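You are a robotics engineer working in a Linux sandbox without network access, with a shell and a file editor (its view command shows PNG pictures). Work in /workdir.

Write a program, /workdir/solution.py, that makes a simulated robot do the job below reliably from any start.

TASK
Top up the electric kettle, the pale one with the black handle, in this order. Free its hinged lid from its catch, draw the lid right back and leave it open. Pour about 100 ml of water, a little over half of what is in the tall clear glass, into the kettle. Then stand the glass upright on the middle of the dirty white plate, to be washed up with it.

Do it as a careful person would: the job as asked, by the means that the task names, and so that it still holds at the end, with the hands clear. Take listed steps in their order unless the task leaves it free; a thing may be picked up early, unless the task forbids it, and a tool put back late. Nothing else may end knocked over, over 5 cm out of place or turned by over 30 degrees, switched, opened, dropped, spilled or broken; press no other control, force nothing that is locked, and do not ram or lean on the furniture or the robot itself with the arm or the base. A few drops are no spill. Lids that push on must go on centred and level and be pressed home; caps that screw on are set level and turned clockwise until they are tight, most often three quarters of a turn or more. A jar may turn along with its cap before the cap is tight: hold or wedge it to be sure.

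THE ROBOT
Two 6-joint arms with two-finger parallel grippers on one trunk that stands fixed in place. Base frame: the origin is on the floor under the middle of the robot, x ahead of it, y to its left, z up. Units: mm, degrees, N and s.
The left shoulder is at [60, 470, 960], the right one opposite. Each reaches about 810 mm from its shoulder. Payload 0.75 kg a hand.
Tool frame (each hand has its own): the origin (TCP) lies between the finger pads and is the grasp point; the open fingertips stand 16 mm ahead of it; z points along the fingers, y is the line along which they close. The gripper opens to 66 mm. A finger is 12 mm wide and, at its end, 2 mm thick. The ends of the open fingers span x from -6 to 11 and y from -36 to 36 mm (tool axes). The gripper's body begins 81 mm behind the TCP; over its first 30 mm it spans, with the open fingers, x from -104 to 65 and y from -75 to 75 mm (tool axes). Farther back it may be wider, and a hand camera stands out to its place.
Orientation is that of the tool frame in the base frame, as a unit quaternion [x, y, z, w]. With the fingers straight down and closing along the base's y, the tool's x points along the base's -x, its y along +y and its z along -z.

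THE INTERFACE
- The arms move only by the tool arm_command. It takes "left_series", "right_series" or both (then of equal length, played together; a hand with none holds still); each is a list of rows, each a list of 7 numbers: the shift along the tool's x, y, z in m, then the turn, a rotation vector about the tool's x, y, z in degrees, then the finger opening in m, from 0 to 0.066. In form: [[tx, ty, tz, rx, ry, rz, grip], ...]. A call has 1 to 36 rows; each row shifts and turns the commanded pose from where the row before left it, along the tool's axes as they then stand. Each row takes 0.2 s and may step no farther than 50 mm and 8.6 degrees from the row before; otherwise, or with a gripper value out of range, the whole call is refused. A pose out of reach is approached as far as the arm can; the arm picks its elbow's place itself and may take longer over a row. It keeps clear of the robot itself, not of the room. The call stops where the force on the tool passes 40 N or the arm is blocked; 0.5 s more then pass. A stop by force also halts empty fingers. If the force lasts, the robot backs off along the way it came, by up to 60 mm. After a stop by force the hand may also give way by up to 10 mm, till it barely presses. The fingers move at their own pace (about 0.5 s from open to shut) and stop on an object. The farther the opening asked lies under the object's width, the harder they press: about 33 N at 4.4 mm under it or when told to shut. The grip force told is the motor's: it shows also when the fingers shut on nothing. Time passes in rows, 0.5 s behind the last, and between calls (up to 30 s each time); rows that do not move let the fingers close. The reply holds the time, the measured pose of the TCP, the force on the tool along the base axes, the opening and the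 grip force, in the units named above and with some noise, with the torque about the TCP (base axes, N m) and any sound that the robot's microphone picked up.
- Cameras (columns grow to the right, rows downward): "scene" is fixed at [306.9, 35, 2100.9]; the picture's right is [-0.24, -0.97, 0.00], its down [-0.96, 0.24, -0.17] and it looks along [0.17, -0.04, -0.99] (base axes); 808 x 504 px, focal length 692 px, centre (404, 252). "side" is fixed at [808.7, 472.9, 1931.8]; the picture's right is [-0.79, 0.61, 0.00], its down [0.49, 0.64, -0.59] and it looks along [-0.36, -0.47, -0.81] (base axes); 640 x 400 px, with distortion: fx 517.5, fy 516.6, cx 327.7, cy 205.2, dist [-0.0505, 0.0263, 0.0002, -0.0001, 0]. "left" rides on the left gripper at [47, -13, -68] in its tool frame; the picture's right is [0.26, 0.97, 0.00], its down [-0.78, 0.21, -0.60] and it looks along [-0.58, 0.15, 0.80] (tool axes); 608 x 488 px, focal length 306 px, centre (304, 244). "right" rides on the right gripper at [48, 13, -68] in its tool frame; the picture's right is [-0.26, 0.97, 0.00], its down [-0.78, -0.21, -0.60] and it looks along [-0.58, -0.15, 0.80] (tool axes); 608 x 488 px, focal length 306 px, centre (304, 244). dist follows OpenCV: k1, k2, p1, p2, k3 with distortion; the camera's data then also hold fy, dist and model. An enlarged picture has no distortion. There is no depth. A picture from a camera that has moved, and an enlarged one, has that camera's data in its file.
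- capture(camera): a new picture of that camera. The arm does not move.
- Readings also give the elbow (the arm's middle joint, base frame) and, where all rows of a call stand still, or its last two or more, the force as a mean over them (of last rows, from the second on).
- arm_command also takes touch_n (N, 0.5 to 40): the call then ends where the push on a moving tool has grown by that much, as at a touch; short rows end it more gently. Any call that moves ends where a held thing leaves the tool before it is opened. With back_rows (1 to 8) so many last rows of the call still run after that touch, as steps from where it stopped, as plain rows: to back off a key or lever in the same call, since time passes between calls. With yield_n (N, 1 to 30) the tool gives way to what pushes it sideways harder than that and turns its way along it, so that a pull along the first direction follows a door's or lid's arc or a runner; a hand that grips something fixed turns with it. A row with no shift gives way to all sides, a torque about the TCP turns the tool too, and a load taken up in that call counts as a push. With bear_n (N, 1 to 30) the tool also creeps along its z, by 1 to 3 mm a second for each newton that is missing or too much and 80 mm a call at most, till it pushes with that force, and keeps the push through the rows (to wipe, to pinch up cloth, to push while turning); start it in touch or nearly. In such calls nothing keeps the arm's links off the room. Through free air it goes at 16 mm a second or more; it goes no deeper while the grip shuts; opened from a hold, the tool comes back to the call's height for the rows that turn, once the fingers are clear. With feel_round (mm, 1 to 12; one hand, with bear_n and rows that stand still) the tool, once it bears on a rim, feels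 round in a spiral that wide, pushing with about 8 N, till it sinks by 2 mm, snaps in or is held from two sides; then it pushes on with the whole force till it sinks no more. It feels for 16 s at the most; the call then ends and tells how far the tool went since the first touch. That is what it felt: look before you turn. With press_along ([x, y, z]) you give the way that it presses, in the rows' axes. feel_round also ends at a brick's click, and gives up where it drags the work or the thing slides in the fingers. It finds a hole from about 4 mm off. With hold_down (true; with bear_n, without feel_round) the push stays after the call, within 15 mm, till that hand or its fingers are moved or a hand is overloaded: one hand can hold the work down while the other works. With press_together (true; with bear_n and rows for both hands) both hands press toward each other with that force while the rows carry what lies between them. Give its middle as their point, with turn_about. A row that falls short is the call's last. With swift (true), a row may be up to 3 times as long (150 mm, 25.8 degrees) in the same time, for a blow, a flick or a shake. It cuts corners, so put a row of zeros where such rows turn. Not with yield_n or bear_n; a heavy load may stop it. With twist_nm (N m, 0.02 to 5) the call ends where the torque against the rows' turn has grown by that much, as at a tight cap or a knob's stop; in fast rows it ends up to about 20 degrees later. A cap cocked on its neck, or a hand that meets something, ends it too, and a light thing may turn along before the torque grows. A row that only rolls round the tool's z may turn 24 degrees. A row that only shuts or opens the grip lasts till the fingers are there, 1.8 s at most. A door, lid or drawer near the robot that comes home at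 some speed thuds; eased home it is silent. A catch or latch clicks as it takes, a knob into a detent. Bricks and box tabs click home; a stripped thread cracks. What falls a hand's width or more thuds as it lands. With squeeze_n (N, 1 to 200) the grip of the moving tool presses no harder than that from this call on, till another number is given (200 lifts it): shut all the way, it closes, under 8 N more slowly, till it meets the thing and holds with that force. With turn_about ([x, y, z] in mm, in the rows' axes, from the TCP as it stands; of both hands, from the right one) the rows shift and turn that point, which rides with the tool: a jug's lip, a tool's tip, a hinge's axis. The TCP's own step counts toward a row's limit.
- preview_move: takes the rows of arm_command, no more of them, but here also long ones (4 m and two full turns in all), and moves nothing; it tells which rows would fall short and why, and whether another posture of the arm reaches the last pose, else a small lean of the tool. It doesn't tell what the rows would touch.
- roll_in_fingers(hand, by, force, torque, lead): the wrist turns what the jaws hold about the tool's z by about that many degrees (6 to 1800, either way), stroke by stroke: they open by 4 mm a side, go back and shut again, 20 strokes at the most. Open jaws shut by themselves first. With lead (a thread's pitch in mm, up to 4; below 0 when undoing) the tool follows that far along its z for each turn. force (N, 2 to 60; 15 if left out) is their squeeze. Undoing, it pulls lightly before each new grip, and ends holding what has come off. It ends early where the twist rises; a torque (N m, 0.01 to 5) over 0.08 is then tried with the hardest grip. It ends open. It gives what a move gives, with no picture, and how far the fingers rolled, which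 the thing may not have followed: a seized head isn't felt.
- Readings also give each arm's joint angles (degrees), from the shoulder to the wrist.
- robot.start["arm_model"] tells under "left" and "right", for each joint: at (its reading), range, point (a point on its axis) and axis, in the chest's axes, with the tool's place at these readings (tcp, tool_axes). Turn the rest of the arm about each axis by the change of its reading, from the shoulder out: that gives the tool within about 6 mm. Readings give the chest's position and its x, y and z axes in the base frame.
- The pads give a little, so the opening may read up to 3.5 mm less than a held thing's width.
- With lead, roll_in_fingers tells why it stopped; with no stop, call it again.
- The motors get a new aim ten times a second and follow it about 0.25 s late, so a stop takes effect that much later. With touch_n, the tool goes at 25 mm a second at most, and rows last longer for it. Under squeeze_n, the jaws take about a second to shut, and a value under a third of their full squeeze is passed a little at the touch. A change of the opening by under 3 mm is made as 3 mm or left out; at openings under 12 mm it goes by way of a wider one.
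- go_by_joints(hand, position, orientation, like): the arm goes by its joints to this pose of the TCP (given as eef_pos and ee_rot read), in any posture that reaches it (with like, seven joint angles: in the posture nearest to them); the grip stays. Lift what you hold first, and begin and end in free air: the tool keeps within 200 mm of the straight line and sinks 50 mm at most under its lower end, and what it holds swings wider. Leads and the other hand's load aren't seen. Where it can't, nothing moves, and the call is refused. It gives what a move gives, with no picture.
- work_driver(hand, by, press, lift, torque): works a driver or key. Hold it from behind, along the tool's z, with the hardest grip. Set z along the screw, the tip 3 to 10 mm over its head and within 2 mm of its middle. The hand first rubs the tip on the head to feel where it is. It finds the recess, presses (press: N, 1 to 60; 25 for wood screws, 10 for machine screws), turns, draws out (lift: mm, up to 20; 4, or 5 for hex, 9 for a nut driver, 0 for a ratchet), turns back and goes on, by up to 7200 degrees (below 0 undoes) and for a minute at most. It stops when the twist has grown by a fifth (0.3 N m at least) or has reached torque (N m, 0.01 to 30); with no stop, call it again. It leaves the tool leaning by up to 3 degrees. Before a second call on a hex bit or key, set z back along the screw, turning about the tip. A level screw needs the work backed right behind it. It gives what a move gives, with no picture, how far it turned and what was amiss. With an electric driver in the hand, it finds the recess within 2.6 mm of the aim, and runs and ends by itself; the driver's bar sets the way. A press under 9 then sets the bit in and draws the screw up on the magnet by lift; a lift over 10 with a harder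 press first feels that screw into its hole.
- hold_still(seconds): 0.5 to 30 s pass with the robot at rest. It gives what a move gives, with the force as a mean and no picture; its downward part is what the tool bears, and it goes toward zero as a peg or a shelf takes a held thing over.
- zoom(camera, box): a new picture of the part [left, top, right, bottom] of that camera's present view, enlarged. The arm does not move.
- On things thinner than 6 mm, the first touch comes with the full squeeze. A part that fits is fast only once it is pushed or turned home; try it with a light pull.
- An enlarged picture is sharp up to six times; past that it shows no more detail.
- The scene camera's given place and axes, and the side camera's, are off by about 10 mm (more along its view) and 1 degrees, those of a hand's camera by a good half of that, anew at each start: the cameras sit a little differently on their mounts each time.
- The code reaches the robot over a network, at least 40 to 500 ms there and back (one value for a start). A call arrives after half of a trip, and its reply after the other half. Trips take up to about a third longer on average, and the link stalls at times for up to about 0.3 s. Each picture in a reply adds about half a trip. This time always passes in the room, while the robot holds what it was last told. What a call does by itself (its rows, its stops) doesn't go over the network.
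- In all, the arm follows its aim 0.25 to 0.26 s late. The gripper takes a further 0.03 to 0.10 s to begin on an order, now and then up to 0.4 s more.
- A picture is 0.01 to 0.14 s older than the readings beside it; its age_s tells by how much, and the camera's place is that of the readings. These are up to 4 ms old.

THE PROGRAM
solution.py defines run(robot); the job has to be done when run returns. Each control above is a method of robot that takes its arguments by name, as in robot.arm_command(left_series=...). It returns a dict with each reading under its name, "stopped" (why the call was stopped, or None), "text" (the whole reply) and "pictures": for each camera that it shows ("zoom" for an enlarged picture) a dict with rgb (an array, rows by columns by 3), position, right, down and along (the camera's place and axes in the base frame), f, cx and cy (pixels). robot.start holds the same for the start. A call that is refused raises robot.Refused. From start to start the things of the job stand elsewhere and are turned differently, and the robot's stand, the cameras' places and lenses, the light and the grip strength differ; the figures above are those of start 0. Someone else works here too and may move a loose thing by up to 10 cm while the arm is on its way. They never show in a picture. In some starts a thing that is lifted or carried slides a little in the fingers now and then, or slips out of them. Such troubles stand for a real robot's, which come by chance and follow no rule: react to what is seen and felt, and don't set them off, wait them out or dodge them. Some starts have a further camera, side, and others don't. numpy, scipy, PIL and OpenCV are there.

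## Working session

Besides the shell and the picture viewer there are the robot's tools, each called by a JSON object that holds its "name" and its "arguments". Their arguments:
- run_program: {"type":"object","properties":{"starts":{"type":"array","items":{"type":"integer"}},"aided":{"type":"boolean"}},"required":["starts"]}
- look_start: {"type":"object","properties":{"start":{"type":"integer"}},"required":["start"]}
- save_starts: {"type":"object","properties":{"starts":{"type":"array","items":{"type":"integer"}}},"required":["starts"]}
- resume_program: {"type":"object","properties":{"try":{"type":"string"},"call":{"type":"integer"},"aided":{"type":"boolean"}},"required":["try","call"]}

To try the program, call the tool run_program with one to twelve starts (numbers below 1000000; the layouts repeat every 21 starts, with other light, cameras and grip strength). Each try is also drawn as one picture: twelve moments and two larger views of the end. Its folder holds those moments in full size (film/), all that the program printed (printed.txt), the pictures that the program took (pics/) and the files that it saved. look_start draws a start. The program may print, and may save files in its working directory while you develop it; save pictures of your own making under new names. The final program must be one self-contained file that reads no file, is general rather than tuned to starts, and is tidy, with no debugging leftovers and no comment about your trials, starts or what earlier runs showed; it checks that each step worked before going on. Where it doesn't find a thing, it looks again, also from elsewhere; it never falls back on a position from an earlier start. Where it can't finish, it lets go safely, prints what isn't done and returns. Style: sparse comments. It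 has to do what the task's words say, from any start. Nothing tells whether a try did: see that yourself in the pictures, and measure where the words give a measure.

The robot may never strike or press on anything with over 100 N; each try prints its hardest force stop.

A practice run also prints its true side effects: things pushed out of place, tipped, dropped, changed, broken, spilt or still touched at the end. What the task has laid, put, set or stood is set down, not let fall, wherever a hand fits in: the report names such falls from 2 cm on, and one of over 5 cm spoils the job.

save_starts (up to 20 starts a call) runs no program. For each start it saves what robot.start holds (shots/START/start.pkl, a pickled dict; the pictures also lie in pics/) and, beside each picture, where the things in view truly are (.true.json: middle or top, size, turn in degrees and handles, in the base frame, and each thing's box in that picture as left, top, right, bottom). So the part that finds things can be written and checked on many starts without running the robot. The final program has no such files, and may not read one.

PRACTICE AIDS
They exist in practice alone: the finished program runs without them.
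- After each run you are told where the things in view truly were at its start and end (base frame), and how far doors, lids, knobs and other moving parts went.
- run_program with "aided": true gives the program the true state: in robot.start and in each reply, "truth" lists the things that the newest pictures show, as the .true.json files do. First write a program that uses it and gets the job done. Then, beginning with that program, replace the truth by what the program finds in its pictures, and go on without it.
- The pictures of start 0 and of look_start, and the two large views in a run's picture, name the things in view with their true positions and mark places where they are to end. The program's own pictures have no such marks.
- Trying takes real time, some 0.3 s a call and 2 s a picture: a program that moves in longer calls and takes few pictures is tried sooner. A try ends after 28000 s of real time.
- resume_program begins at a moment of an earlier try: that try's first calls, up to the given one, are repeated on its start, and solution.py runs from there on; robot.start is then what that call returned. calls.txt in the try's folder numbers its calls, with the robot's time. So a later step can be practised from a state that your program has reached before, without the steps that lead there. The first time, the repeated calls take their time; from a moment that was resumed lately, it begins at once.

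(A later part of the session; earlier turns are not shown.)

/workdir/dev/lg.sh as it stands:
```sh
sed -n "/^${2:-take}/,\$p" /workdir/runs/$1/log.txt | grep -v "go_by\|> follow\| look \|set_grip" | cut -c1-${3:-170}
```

{"name": "run_program", "arguments": {"starts": [7,5,4], "aided": true}}

```text
start 7: the program ran to its end; ended at 300 s after 197 calls; force stops 1, the hardest at 57 N; side effects: none; picture: runs/021_start7/film.png
truly, at the start (base frame, mm): kettle lid middle [367.0, 38.0, 1109.0], turned to -0.0 degrees (shut 0.0, open 82.0); tall glass middle [519.0, -167.0, 985.0], turned 144.0 degrees; electric kettle middle [390.0, 54.0, 1008.0], turned 37.0 degrees; plate top [430.0, -370.0, 916.0], turned -90.0 degrees; dinner plate middle [430.0, -370.0, 922.0], turned -90.0 degrees; dial middle [570.0, 570.0, 958.0], turned to 0.0 degrees (shut 0.0, open 355.0); dish brush middle [560.0, -555.0, 930.0], turned -82.0 degrees; kitchen timer middle [570.0, 570.0, 927.0], turned -65.0 degrees; fork middle [625.0, -555.0, 921.0], turned -87.0 degrees; cutlery drawer middle [489.0, -468.0, 774.0], slid to 0.0 (shut 0.0, open 420.0)
truly, at the end (base frame, mm): kettle lid middle [404.0, 69.0, 1166.0], turned to 81.8 degrees (shut 0.0, open 82.0); tall glass middle [429.0, -368.0, 991.0], turned 119.0 degrees; electric kettle middle [387.0, 56.0, 1008.0], turned 37.0 degrees; plate top [430.0, -370.0, 916.0], turned -90.0 degrees; dinner plate middle [430.0, -370.0, 922.0], turned -90.0 degrees; dial middle [570.0, 570.0, 958.0], turned to 0.0 degrees (shut 0.0, open 355.0); kitchen timer middle [570.0, 570.0, 927.0], turned -65.0 degrees; dish brush middle [560.0, -555.0, 930.0], turned -82.0 degrees
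truly, parts that move: kettle lid turns from 0 (shut) to 82 (open) degrees: -0 at the start, -0 to 82 on the way, 81.8 at the end; dial turns from 0 (shut) to 355 (open) degrees: 0 at the start, 0 to 0 on the way, 0 at the end; cutlery drawer slides from 0 (shut) to 420 (open) mm: 0 at the start, 0 to 0 on the way, 0 at the end; kettle switch turns from 0 (shut) to 14 (open) degrees: -0 at the start, -0 to -0 on the way, 0 at the end
right full 174 tilt 75.7 model 92 seen 95
right full 174 tilt 78.1 model 70 seen 78

start 5: the program ran to its end; ended at 361 s after 216 calls; force stops 0; side effects: none; picture: runs/021_start5/film.png
truly, at the start (base frame, mm): kettle lid middle [505.0, 238.0, 1109.0], turned to -0.0 degrees (shut 0.0, open 82.0); tall glass middle [623.0, -15.0, 985.0], turned -67.0 degrees; electric kettle middle [533.0, 241.0, 1008.0], turned 8.0 degrees; plate top [530.0, -270.0, 916.0], turned -90.0 degrees; dinner plate middle [530.0, -270.0, 922.0], turned -90.0 degrees; dish brush middle [660.0, -455.0, 930.0], turned -82.0 degrees
truly, at the end (base frame, mm): kettle lid middle [557.0, 245.0, 1166.0], turned to 81.8 degrees (shut 0.0, open 82.0); tall glass middle [531.0, -271.0, 991.0], turned -117.0 degrees; electric kettle middle [535.0, 241.0, 1008.0], turned 8.0 degrees; plate top [530.0, -270.0, 916.0], turned -90.0 degrees
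truly, parts that move: kettle lid turns from 0 (shut) to 82 (open) degrees: -0 at the start, -0 to 81.9 on the way, 81.8 at the end; kettle switch turns from 0 (shut) to 14 (open) degrees: -0 at the start, -0 to -0 on the way, 0 at the end
left full 170 tilt 76.2 model 87 seen 86
left full 170 tilt 78.4 model 68 seen 76

start 4: the program ran to its end; ended at 525 s after 329 calls; force stops 0; side effects: none; picture: runs/021_start4/film.png
truly, at the start (base frame, mm): kettle lid middle [411.0, 102.0, 1109.0], turned to -0.0 degrees (shut 0.0, open 82.0); tall glass middle [438.0, -144.0, 985.0], turned 158.0 degrees; electric kettle middle [428.0, 79.0, 1008.0], turned -53.0 degrees; plate top [430.0, -370.0, 916.0], turned -90.0 degrees; dinner plate middle [430.0, -370.0, 922.0], turned -90.0 degrees; dial middle [570.0, 570.0, 958.0], turned to 0.0 degrees (shut 0.0, open 355.0); dish brush middle [560.0, -555.0, 930.0], turned -82.0 degrees; kitchen timer middle [570.0, 570.0, 927.0], turned -65.0 degrees; fork middle [625.0, -555.0, 921.0], turned -87.0 degrees; cutlery drawer middle [489.0, -468.0, 774.0], slid to 0.0 (shut 0.0, open 420.0)
truly, at the end (base frame, mm): kettle lid middle [438.0, 65.0, 1166.0], turned to 81.8 degrees (shut 0.0, open 82.0); tall glass middle [429.0, -370.0, 991.0], turned 133.0 degrees; electric kettle middle [425.0, 82.0, 1008.0], turned -53.0 degrees; plate top [430.0, -370.0, 916.0], turned -90.0 degrees; dinner plate middle [430.0, -370.0, 922.0], turned -90.0 degrees; dial middle [570.0, 570.0, 958.0], turned to 0.0 degrees (shut 0.0, open 355.0); dish brush middle [560.0, -555.0, 930.0], turned -82.0 degrees; kitchen timer middle [570.0, 570.0, 927.0], turned -65.0 degrees
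truly, parts that move: kettle lid turns from 0 (shut) to 82 (open) degrees: -0 at the start, -0 to 82 on the way, 81.8 at the end; dial turns from 0 (shut) to 355 (open) degrees: 0 at the start, 0 to 0 on the way, 0 at the end; cutlery drawer slides from 0 (shut) to 420 (open) mm: 0 at the start, 0 to 0 on the way, 0 at the end; kettle switch turns from 0 (shut) to 14 (open) degrees: -0 at the start, -0 to -0 on the way, 0 at the end
left full 170 tilt 75.9 model 90 seen 88
left full 170 tilt 78.3 model 68 seen 72
```

```bash
cd /workdir; grep -n -B8 -A12 "STOPPED" runs/021_start7/log.txt | cut -c1-200; sh dev/lg.sh 021_start4 top_up 150
```

```text
12-  offsets [-0.2  0.4 -1.5  1.1  1.5  0.   0. ] resid [-0. -0. -0.]
13-  REFUSED go_by_joints it found no way there; nothing moved
14-  -> go_by_joints ('left', ([  0.9, -54. , 123.8,  40.6,  44.9,  10.5]), ([-1.1,  0.4, -2.1]))
15-  -> go_by_joints ('left', ([ -0. , -51.8, 131. ,  85.6,  36.1,  17. ]), ([ 0.5, -0.2, -1.6]))
16-  -> go_by_joints ('left', ([ -0. , -51.8, 131. ,  85.6,  36.1,  17. ]), ([ 0.5, -0.2, -1.6]))
17-  #4 look left q [ -0.1 -51.8 131.   85.8  36.1  17. ]
18-  tiles (array([-0.2,  0.2,  1.4]), 999)
19-  offsets [ 0.7 -0.1 -2.2  1.6  2.4  0.1  0.1] resid [-0.1  0.   0.1  0.  -0.  -0.1]
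20:  STOPPED stopped (left hand): the force on the tool passed its limit at 57 N (the readings are from after the stop); the commanded pose is now the measured one
21-  TROUBLE in go_by_joints the left arm was stopped: stopped (left hand): the force on the tool passed its limit at 57 N (the readings are from after the stop); the commanded pose is now the measure
22-  TROUBLE in calibrate the left arm was stopped: stopped (left hand): the force on the tool passed its limit at 57 N (the readings are from after the stop); the commanded pose is now the measured o
23-  TROUBLE in open_lid the left arm was stopped: stopped (left hand): the force on the tool passed its limit at 57 N (the readings are from after the stop); the commanded pose is now the measured on
24-let_go
25-  -> go_by_joints ('left', ([ 19.7, -51.5, 127.3,  71.4,  18.8,  13.7]), ([ 0.4, -0.2, -0.9]))
26-  -> set_grip 65.9
27-  -> follow ('left', ([-26.6, -64.5, 131.9,  86.5,  63.1,  13.6]), ([ 0.6, -1.6, -1.5]))
28-  -> set_grip 65.9
29-  -> follow ('right', ([  0. , -15.8,  76.8,  -0.1, 118.8,  -0.2]), ([-2.1,  0.4,  2.5]))
30-  -> go_by_joints ('left', ([ -0.5, -55.9, 115.9,   1.2,  52.3,  -0.8]), ([-0.3,  1.1, -0.8]))
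31-  REFUSED go_by_joints it found no way there; nothing moved
32-  -> go_by_joints ('right', ([  0. , -36. ,  96.3,   0.1,  85.9,   0. ]), ([-2.5,  0.5, -0.2]))
top_up
take left
pick_up left
see_glass left
  #28 glass_outline [ 435.4 -143.1  912.9    0.     0.     0. ] sharp 0.30 err [-2.6  0.9  2.9] tilt 0
grasp left 30 [423.4 -84.3 912.9]
  #30 glass_outline [ 432.5 -142.1  908.     0.     0.     0. ] sharp 0.26 err [-5.5  1.9 -2. ] tilt 0
  #32 glass_outline [ 433.  -140.9  907.9    0.     0.     0. ] sharp 0.13 err [-5.   3.1 -2.1] tilt 0
see_glass left
  #34 glass_outline [ 436.  -144.   911.9    0.     0.     0. ] sharp 0.29 err [-2.  -0.   1.9] tilt 0
grasp left 18 [426.  -95.  911.9]
  #36 glass_outline [ 433.3 -140.8  908.1    0.     0.     0. ] sharp 0.19 err [-4.7  3.2 -1.9] tilt 0
  #38 glass_outline [ 435.9 -142.4  910.4    0.     0.     0. ] sharp 0.23 err [-2.1  1.6  0.4] tilt 0
  #40 glass_outline [ 436.9 -143.8  911.     0.     0.     0. ] sharp 0.19 err [-1.1  0.2  1. ] tilt 0
  -> settle ('left', ([ -66. ,   38.8,   76.1,  111.1,   25.6, -119.5]), ([-0.5, -0.3,  0.5]), ([-0.2,  0.2,  0.1]), 'lead', ([ 1.2, 11.5,  4.7]))
  #42 held_outline [ 439.9 -143.9  914.    -0.1    0.2   -0. ] sharp 0.16 err [ 0.1 -0.8  4. ] tilt 0
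  #43 level 81.5 ml 170.8 score 0.52
  -> see_load [(([2.2, 0.9, 4.6]), ([-55.7,  -0. , -13.4]), 60.5)]
  #45 held_outline [428.5 -94.5 956.3   0.3   0.5  -0. ] sharp 0.15 err [ 0.1 -1.   3.3] tilt 1
  #46 level 81.5 ml 170.8 score 0.50
  -> see_load [(([2.3, 1. , 4.7]), ([-55.6,  -0.2, -13.8]), 60.5)]
line_up left
  likeness 0.99
carry left
  STOPPED stopped in row 28 (left hand): the arm was blocked (upper arm on something outside); the commanded pose is now the measured one
  TROUBLE in follow the left arm was stopped: stopped in row 28 (left hand): the arm was blocked (upper arm on something outside); the commanded pose 
  TROUBLE in carry the left arm was stopped: stopped in row 28 (left hand): the arm was blocked (upper arm on something outside); the commanded pose i
  TROUBLE in line_up the left arm was stopped: stopped in row 28 (left hand): the arm was blocked (upper arm on something outside); the commanded pose
  TROUBLE in top_up the left arm was stopped: stopped in row 28 (left hand): the arm was blocked (upper arm on something outside); the commanded pose 
let_go
set_down left [ 396.2 -140.   910. ]
carry left
  #48 held_outline [ 393.  -140.1  960.2   -0.6    1.3    0. ] sharp 0.16 err [-1.3 -0.3  3.2] tilt 1
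  #49 level 81.0 ml 169.5 score 0.54
  -> see_load [(([2.8, 0.4, 3.7]), ([-55.7,   0.4, -13.4]), 60.5)]
  -> settle ('left', ([ -71.7,   43.7,   64.2,   89.4,   39.1, -100.9]), ([ 0.1,  0. , -2.2]), ([ 0.1, -0.7,  0.3]), 'lead', ([ 1.2, 12. , -2.1]))
  PRINT down 4 7.5
  likeness 0.99
top_up
take left
pick_up left
see_glass left
  #51 glass_outline [ 395.2 -139.5  912.4    0.     0.     0. ] sharp 0.31 err [-1.8  0.5  2.4] tilt 0
grasp left 18 [ 392.2 -119.7  912.4]
  #53 glass_outline [ 396.  -138.9  910.4    0.     0.     0. ] sharp 0.26 err [-1.   1.1  0.4] tilt 0
  #55 glass_outline [ 396.2 -138.6  910.6    0.     0.     0. ] sharp 0.20 err [-0.8  1.4  0.6] tilt 0
  #57 glass_outline [ 396.8 -139.4  911.1    0.     0.     0. ] sharp 0.21 err [-0.2  0.6  1.1] tilt 0
  -> settle ('left', ([ -69. ,   34.4,   84. ,  117.1,   27.6, -126.7]), ([0. , 0.1, 1.8]), ([0. , 0.3, 0.4]), 'lead', ([ 1.2, 11.2, -4.3]))
  #59 held_outline [ 395.2 -140.1  912.8   -0.2    0.7   -0. ] sharp 0.16 err [-0.9  0.1  2.8] tilt 0
  #60 level 81.0 ml 169.5 score 0.57
  -> see_load [(([ 3.7, -0.4,  1.9]), ([-55.7,   0.3, -13.4]), 60.3)]
  #62 held_outline [ 393.6 -118.7  954.9    0.6    0.8   -0. ] sharp 0.18 err [-0.4 -0.5  2.9] tilt 0
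  #63 level 81.8 ml 171.4 score 0.57
  -> see_load [(([ 3.9, -0.4,  2.7]), ([-55.7,  -0.1, -13.5]), 60.3)]
line_up left
  likeness 0.99
carry left
  STOPPED stopped in row 21 (left hand): the arm was blocked; the commanded pose is now the measured one
  TROUBLE in follow the left arm was stopped: stopped in row 21 (left hand): the arm was blocked; the commanded pose is now the measured one
  TROUBLE in carry the left arm was stopped: stopped in row 21 (left hand): the arm was blocked; the commanded pose is now the measured one
  TROUBLE in line_up the left arm was stopped: stopped in row 21 (left hand): the arm was blocked; the commanded pose is now the measured one
  TROUBLE in top_up the left arm was stopped: stopped in row 21 (left hand): the arm was blocked; the commanded pose is now the measured one
let_go
set_down left [ 396.2 -140.   910. ]
carry left
  #65 held_outline [ 395.3 -142.   961.6   -0.5    0.7    0. ] sharp 0.17 err [-0.8 -0.4  2.6] tilt 0
  #66 level 81.2 ml 170.2 score 0.55
  -> see_load [(([ 3.7, -0.4,  2.4]), ([-55.7,  -0. , -13.5]), 60.3)]
  -> settle ('left', ([ -71.5,   43.5,   64.1,   89.1,   39. , -101.1]), ([ 0.5,  1. , -0.4]), ([ 0.1, -0.5,  0.5]), 'lead', ([ 1.2, 12. ,  4.3]))
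  PRINT down 4 7.0
  likeness 0.99
top_up
take left
pick_up left
see_glass left
  #68 glass_outline [ 395.9 -139.1  912.5    0.     0.     0. ] sharp 0.31 err [-2.1 -0.1  2.5] tilt 0
grasp left 18 [ 392.9 -119.3  912.5]
  #70 glass_outline [ 396.4 -138.3  910.2    0.     0.     0. ] sharp 0.25 err [-1.6  0.7  0.2] tilt 0
  #72 glass_outline [ 396.2 -137.9  910.5    0.     0.     0. ] sharp 0.21 err [-1.8  1.1  0.5] tilt 0
  #74 glass_outline [ 397.  -138.5  911.1    0.     0.     0. ] sharp 0.21 err [-1.   0.5  1.1] tilt 0
  -> settle ('left', ([ -68.9,   34.3,   84.4,  116.9,   27.5, -126.2]), ([-0. ,  1.1, -0.2]), ([ 0.1, -0.1, -0. ]), 'lead', ([ 1.2, 14.1, -4.3]))
  #76 held_outline [ 397.3 -139.2  913.    -0.3    1.    -0. ] sharp 0.17 err [-1.4  0.3  3. ] tilt 1
  #77 level 81.2 ml 170.2 score 0.58
  -> see_load [(([2.5, 0.4, 4.4]), ([-55.7,   0.6, -13.4]), 60.7)]
  #79 held_outline [ 395.1 -118.2  956.4   -0.     1.2    0. ] sharp 0.18 err [-0.2 -0.2  2.4] tilt 1
  #80 level 81.5 ml 170.8 score 0.57
  -> see_load [(([2.5, 0.5, 4.5]), ([-55.7,   0.7, -13.3]), 60.7)]
line_up left
  likeness 0.99
carry left
  #82 held_outline [ 530.3  207.5 1006.4    1.5    0.2    0. ] sharp 0.21 err [0.6 1.5 2.4] tilt 1
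  #83 level 81.2 ml 170.2 score 0.54
  -> see_load [(([2.9, 0.5, 4.4]), ([-55.9,   1.1, -12.5]), 60.7)]
tip left <<run_path>.Pour object at 0x7f64d91b0c90> 75.86835499835496
  likeness 0.98
  #85 held_outline [ 539.9  211.3 1104.9   33.8  -49.6   -0.9] sharp 0.23 err [-2.1  0.2  2.3] tilt 60
  #86 level 84.5 ml 178.5 score 0.39
  -> see_load [(([2.6, 0.3, 4.3]), ([-55.7,   0.7, -13.3]), 60.7)]
  -> settle ('left', ([-24.9,  -2.7, 102.7, -65.7,  26.8, 136.1]), ([-1.1,  0.2,  0.5]), ([-0.3,  0.2, -0.2]), 'lead', ([-1.2, -9.5, -4.3]))
  #88 held_outline [ 529.6  205.7 1004.1    1.1   -0.4   -0. ] sharp 0.19 err [1.1 0.2 4.1] tilt 1
  #89 level 48.8 ml 88.1 score 0.47
  -> see_load [(([1.6, 1. , 5.2]), ([-55.7,   0.7, -13.3]), 60.7)]
  PRINT left full 170 tilt 75.9 model 90 seen 88
tip left <<run_path>.Pour object at 0x7f64d91b0c90> 78.11177543191975
  likeness 0.96
  #91 held_outline [ 539.   208.4 1119.6   38.8  -56.8   -1.5] sharp 0.22 err [-1.3 -3.2  0.8] tilt 69
  #92 level 60.8 ml 118.2 score 0.56
  -> see_load [(([ 0.9, -0.5,  7.7]), ([-55.4,   0.6, -14.5]), 60.7)]
  -> settle ('left', ([-27.5,  -5. , 104.4, -60.4,  20.8, 138.2]), ([-1.3,  0.4,  0.1]), ([-0.1,  0.3, -0.3]), 'lead', ([ 2.6,  6.6, -5.9]))
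  #94 held_outline [ 529.5  209.3 1005.6    1.2   -0.6    0. ] sharp 0.19 err [ 1.8 -0.3  2.6] tilt 2
  #95 level 42.2 ml 71.9 score 0.55
  -> see_load [(([2.8, 1.2, 6.4]), ([-55.5,   0.7, -14.3]), 60.7)]
  PRINT left full 170 tilt 78.3 model 68 seen 72
stand_glass
take right
set_down left [ 396.2 -140.   910. ]
carry left
  #97 held_outline [ 390.6 -137.8  964.4    0.7    1.5   -0. ] sharp 0.17 err [-0.5  0.3  3.3] tilt 1
  #98 level 40.8 ml 68.2 score 0.53
  -> see_load [(([2.9, 0.4, 4.3]), ([-55.8,   0.7, -12.8]), 60.7)]
  -> settle ('left', ([ -67.9,   38.4,   74.2,  107.8,   25. , -115.2]), ([-1.1,  1. , -1.1]), ([-0.3, -0.3,  0.4]), 'lead', ([ 2.9, 14.8, -2.1]))
  PRINT down 4 7.0
pick_up right
see_glass right
  #100 glass_outline [ 398.7 -135.2  912.1    0.     0.     0. ] sharp 0.28 err [1.7 3.8 2.1] tilt 0
grasp right 0 [ 398.7 -135.2  912.1]
  #102 glass_outline [ 398.8 -134.9  911.     0.     0.     0. ] sharp 0.24 err [1.8 4.1 1. ] tilt 0
  #104 glass_outline [ 399.  -135.   910.2    0.     0.     0. ] sharp 0.26 err [2.  4.  0.2] tilt 0
  #106 glass_outline [ 399.3 -135.   910.4    0.     0.     0. ] sharp 0.20 err [2.3 4.  0.4] tilt 0
  -> settle ('right', ([ 44.5,  -0.5, 140.8,  -0.2, -35.9,   0.1]), ([ 0.3, -0.7, -0.9]), ([-0. , -0.4,  0.1]), 'lead', ([ 0.6,  7.8, -5.7]))
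  #108 held_outline [ 399.8 -133.3  910.1   -0.    -0.3    0. ] sharp 0.15 err [1.4 4.7 0.1] tilt 0
  #109 level 43.5 ml 75.0 score 0.51
  -> see_load [(([ 2.8, -0.1,  4.3]), ([-55.5,   0.2, -14.2]), 60.5)]
  #111 held_outline [ 400.  -134.7  963.4    0.     0.1    0. ] sharp 0.15 err [1.1 4.3 2.4] tilt 0
  #112 level 41.0 ml 68.8 score 0.38
  -> see_load [(([ 0.5, -0.3,  3.4]), ([-55.6,   0.1, -13.7]), 60.5)]
  #113 find_plate [ 413.8 -360.2  910.     0.     0.     0. ] 1.06
  -> plate_from_above [ 430.6 -366.9  914.6    0.     0.     0. ]
set_down right [ 430.6 -366.9  920.6] <bound method Job.plate_middle of <<run_path>.Job object at 0x7f64d9bf5550>>
carry right
  #114 find_plate [ 413.8 -359.9  910.     0.     0.     0. ] 1.08
  -> plate_from_above [ 430.6 -366.6  914.6    0.     0.     0. ]
  #116 held_outline [ 429.7 -365.8  971.7    0.6    0.9    0. ] sharp 0.18 err [2.9 5.4 3.7] tilt 1
  #117 level 39.2 ml 64.5 score 0.45
  -> see_load [(([-0.2,  0. ,  3.7]), ([-55.8,  -0.1, -13.2]), 60.5)]
  -> settle ('right', ([  32.8,  -12.1,  147.5, -125.6,   43.2,  144.2]), ([-0.2,  0.5, -0.8]), ([ 0.1, -0.6, -0.2]), 'lead', ([1.2, 7.2, 4.3]))
  PRINT down 4 3.1
  PRINT down 9 8.0
see_glass right
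  #119 glass_outline [ 430.9 -365.6  918.2    0.     0.     0. ] sharp 0.28 err [1.9 4.4 2.2] tilt 0
  #120 find_plate [ 413.7 -360.   910.     0.     0.     0. ] 1.12
  -> plate_from_above [ 430.6 -366.6  914.6    0.     0.     0. ]
  likeness 0.98
```

View /workdir/runs/021_start5/film.png

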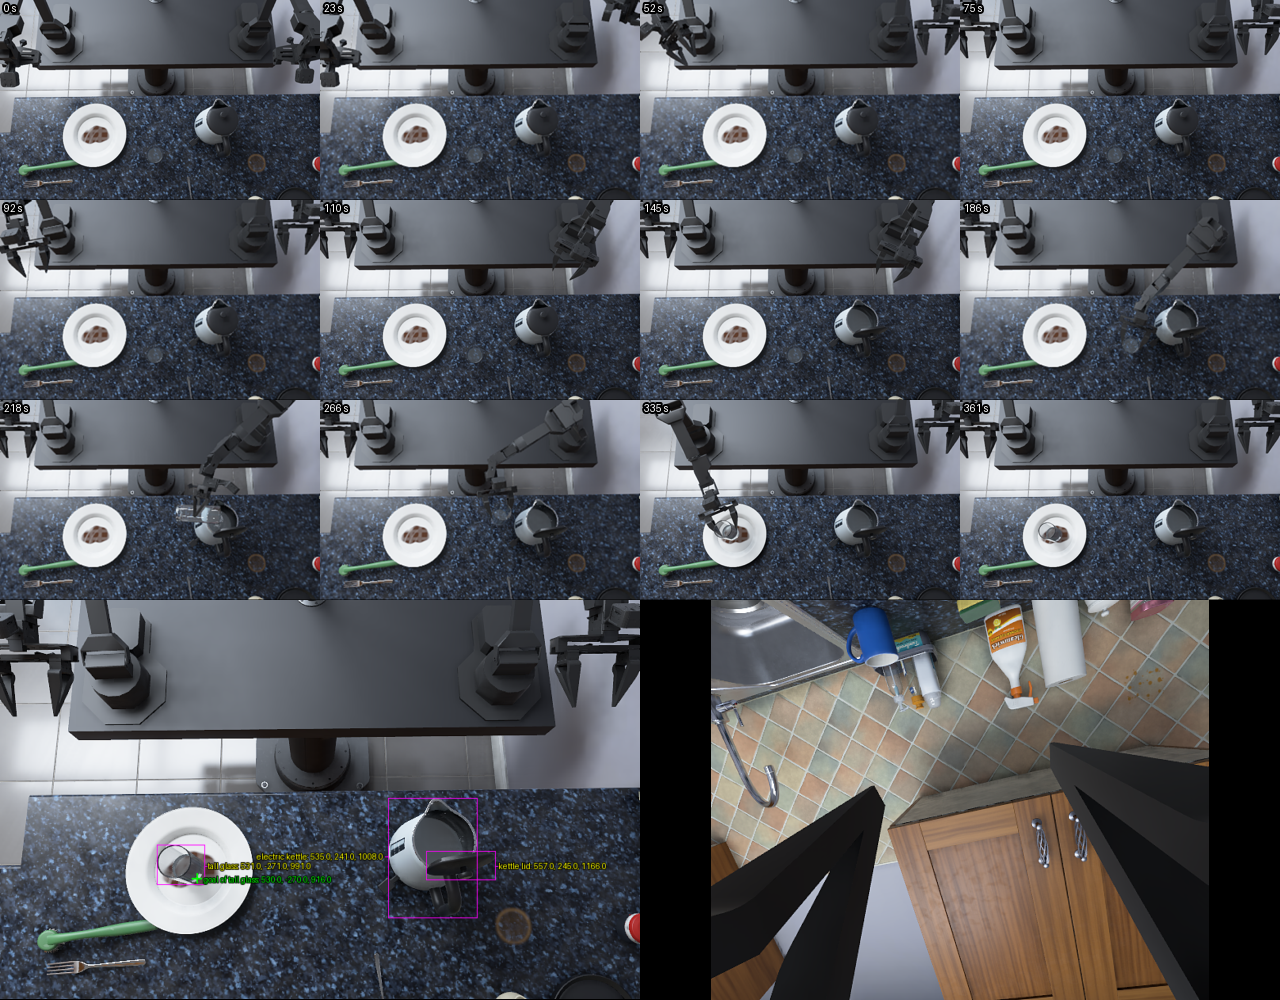

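```bash
cd /workdir; ls; wc -l src/*.py; cat src/a_base.py
```

```text
__pycache__
dev
pics
runs
shots
solution.py
src
src_v18
start0
tab.py
  106 src/a_base.py
  418 src/b_see.py
  406 src/c_arm.py
  190 src/d_job.py
  107 src/dbg.py
  452 src/e_run.py
 1679 total
"""Top up the kettle: open its lid, pour in 100 ml from the glass, stand the glass on the plate.

Units are mm and degrees. A thing's pose is a row: place of its foot (3), rotation vector (3)
and, for the kettle, the angle of its lid. A tool pose is (TCP, axes).
"""
import contextlib
import functools
import itertools

import cv2
import numpy as np
from scipy import ndimage as ndi
from scipy.optimize import least_squares
from scipy.spatial.transform import Rotation as Rot

COUNTER = 910.0
WIDE = 66.0
POUR_ML = 100.0
UP = np.array([0.0, 0.0, 1.0])
RNG = np.random.default_rng(0)


class Trouble(Exception):
    """A step did not work."""


def unit(v):
    return v / np.maximum(np.linalg.norm(v, axis=-1, keepdims=True), 1e-9)


def xyz(x, y, z):
    return np.stack(np.broadcast_arrays(x, y, z), -1).astype(float)


def spin(degrees):
    return Rot.from_rotvec(np.array(degrees, float), degrees=True).as_matrix()


def turn_of(R):
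    return Rot.from_matrix(R).as_rotvec(degrees=True)


def rz(degrees):
    c, s = np.cos(np.radians(degrees)), np.sin(np.radians(degrees))
    return np.array([[c, -s, 0], [s, c, 0], [0, 0, 1]])


def ry(degrees):
    c, s = np.cos(np.radians(degrees)), np.sin(np.radians(degrees))
    return np.array([[c, 0, s], [0, 1, 0], [-s, 0, c]])


def aim(yaw, pitch, roll=0.0):
    """Tool axes with the fingers toward yaw and pitched down; unrolled, the camera is underneath."""
    return rz(yaw) @ ry(90 + pitch) @ rz(roll)


def bearing(v):
    return np.degrees(np.arctan2(v[1], v[0]))


def apart(a, b):
    return float(np.hypot(a[0] - b[0], a[1] - b[1]))


# ---------------------------------------------------------------- shapes of the things

# Kettle: x toward the handle, z up from the foot.
RIM = 196.0
LID_OPEN = 82.0
HINGE = np.array([58.5, 0, 199])
KNOB = np.array([-15.5, 0, 222.2])
HANDLE = xyz([64, 85, 100, 121, 123, 125, 101, 80], 0, [178, 178, 178, 164, 110, 65, 46, 40])
GLASS_TOP, GLASS_FLOOR, GLASS_WALL = 150.0, 13.0, 2.3
GRIP_HEIGHT, GRIP_PITCH = 68.0, 14.0
PLATE_FLOOR = 6.0


def kettle_radius(z):
    return 79 - 0.1145 * (z - 20)


def glass_radius(z):
    return 30 + 0.01 * z


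def water_ml(level=GLASS_TOP, tilt=0.0):
    """What the glass holds up to a level, or at most at a tilt."""
    z = np.linspace(GLASS_FLOOR, level, 200)
    r = glass_radius(z) - GLASS_WALL
    c = ((r[-1] - (GLASS_TOP - z) / np.tan(np.radians(max(tilt, 1e-3)))) / r).clip(-1, 1) if tilt else -1
    return float(np.mean(r ** 2 * (np.arccos(c) - c * np.sqrt(1 - c * c))) * (level - GLASS_FLOOR) / 1000)


def tilt_keeping(ml):
    tilts = np.arange(90, 20, -0.5)
    return float(np.interp(ml, [water_ml(tilt=t) for t in tilts], tilts))


def swing(points, angle):
    """Points (1 or M, ..., 3) of the shut lid, with the lid opened by each of M angles."""
    a = np.radians(angle).reshape((-1,) + (1,) * (points.ndim - 2))
    u, v, w = np.moveaxis(points - HINGE, -1, 0)
    return HINGE + xyz(u * np.cos(a) + w * np.sin(a), v, w * np.cos(a) - u * np.sin(a))
```

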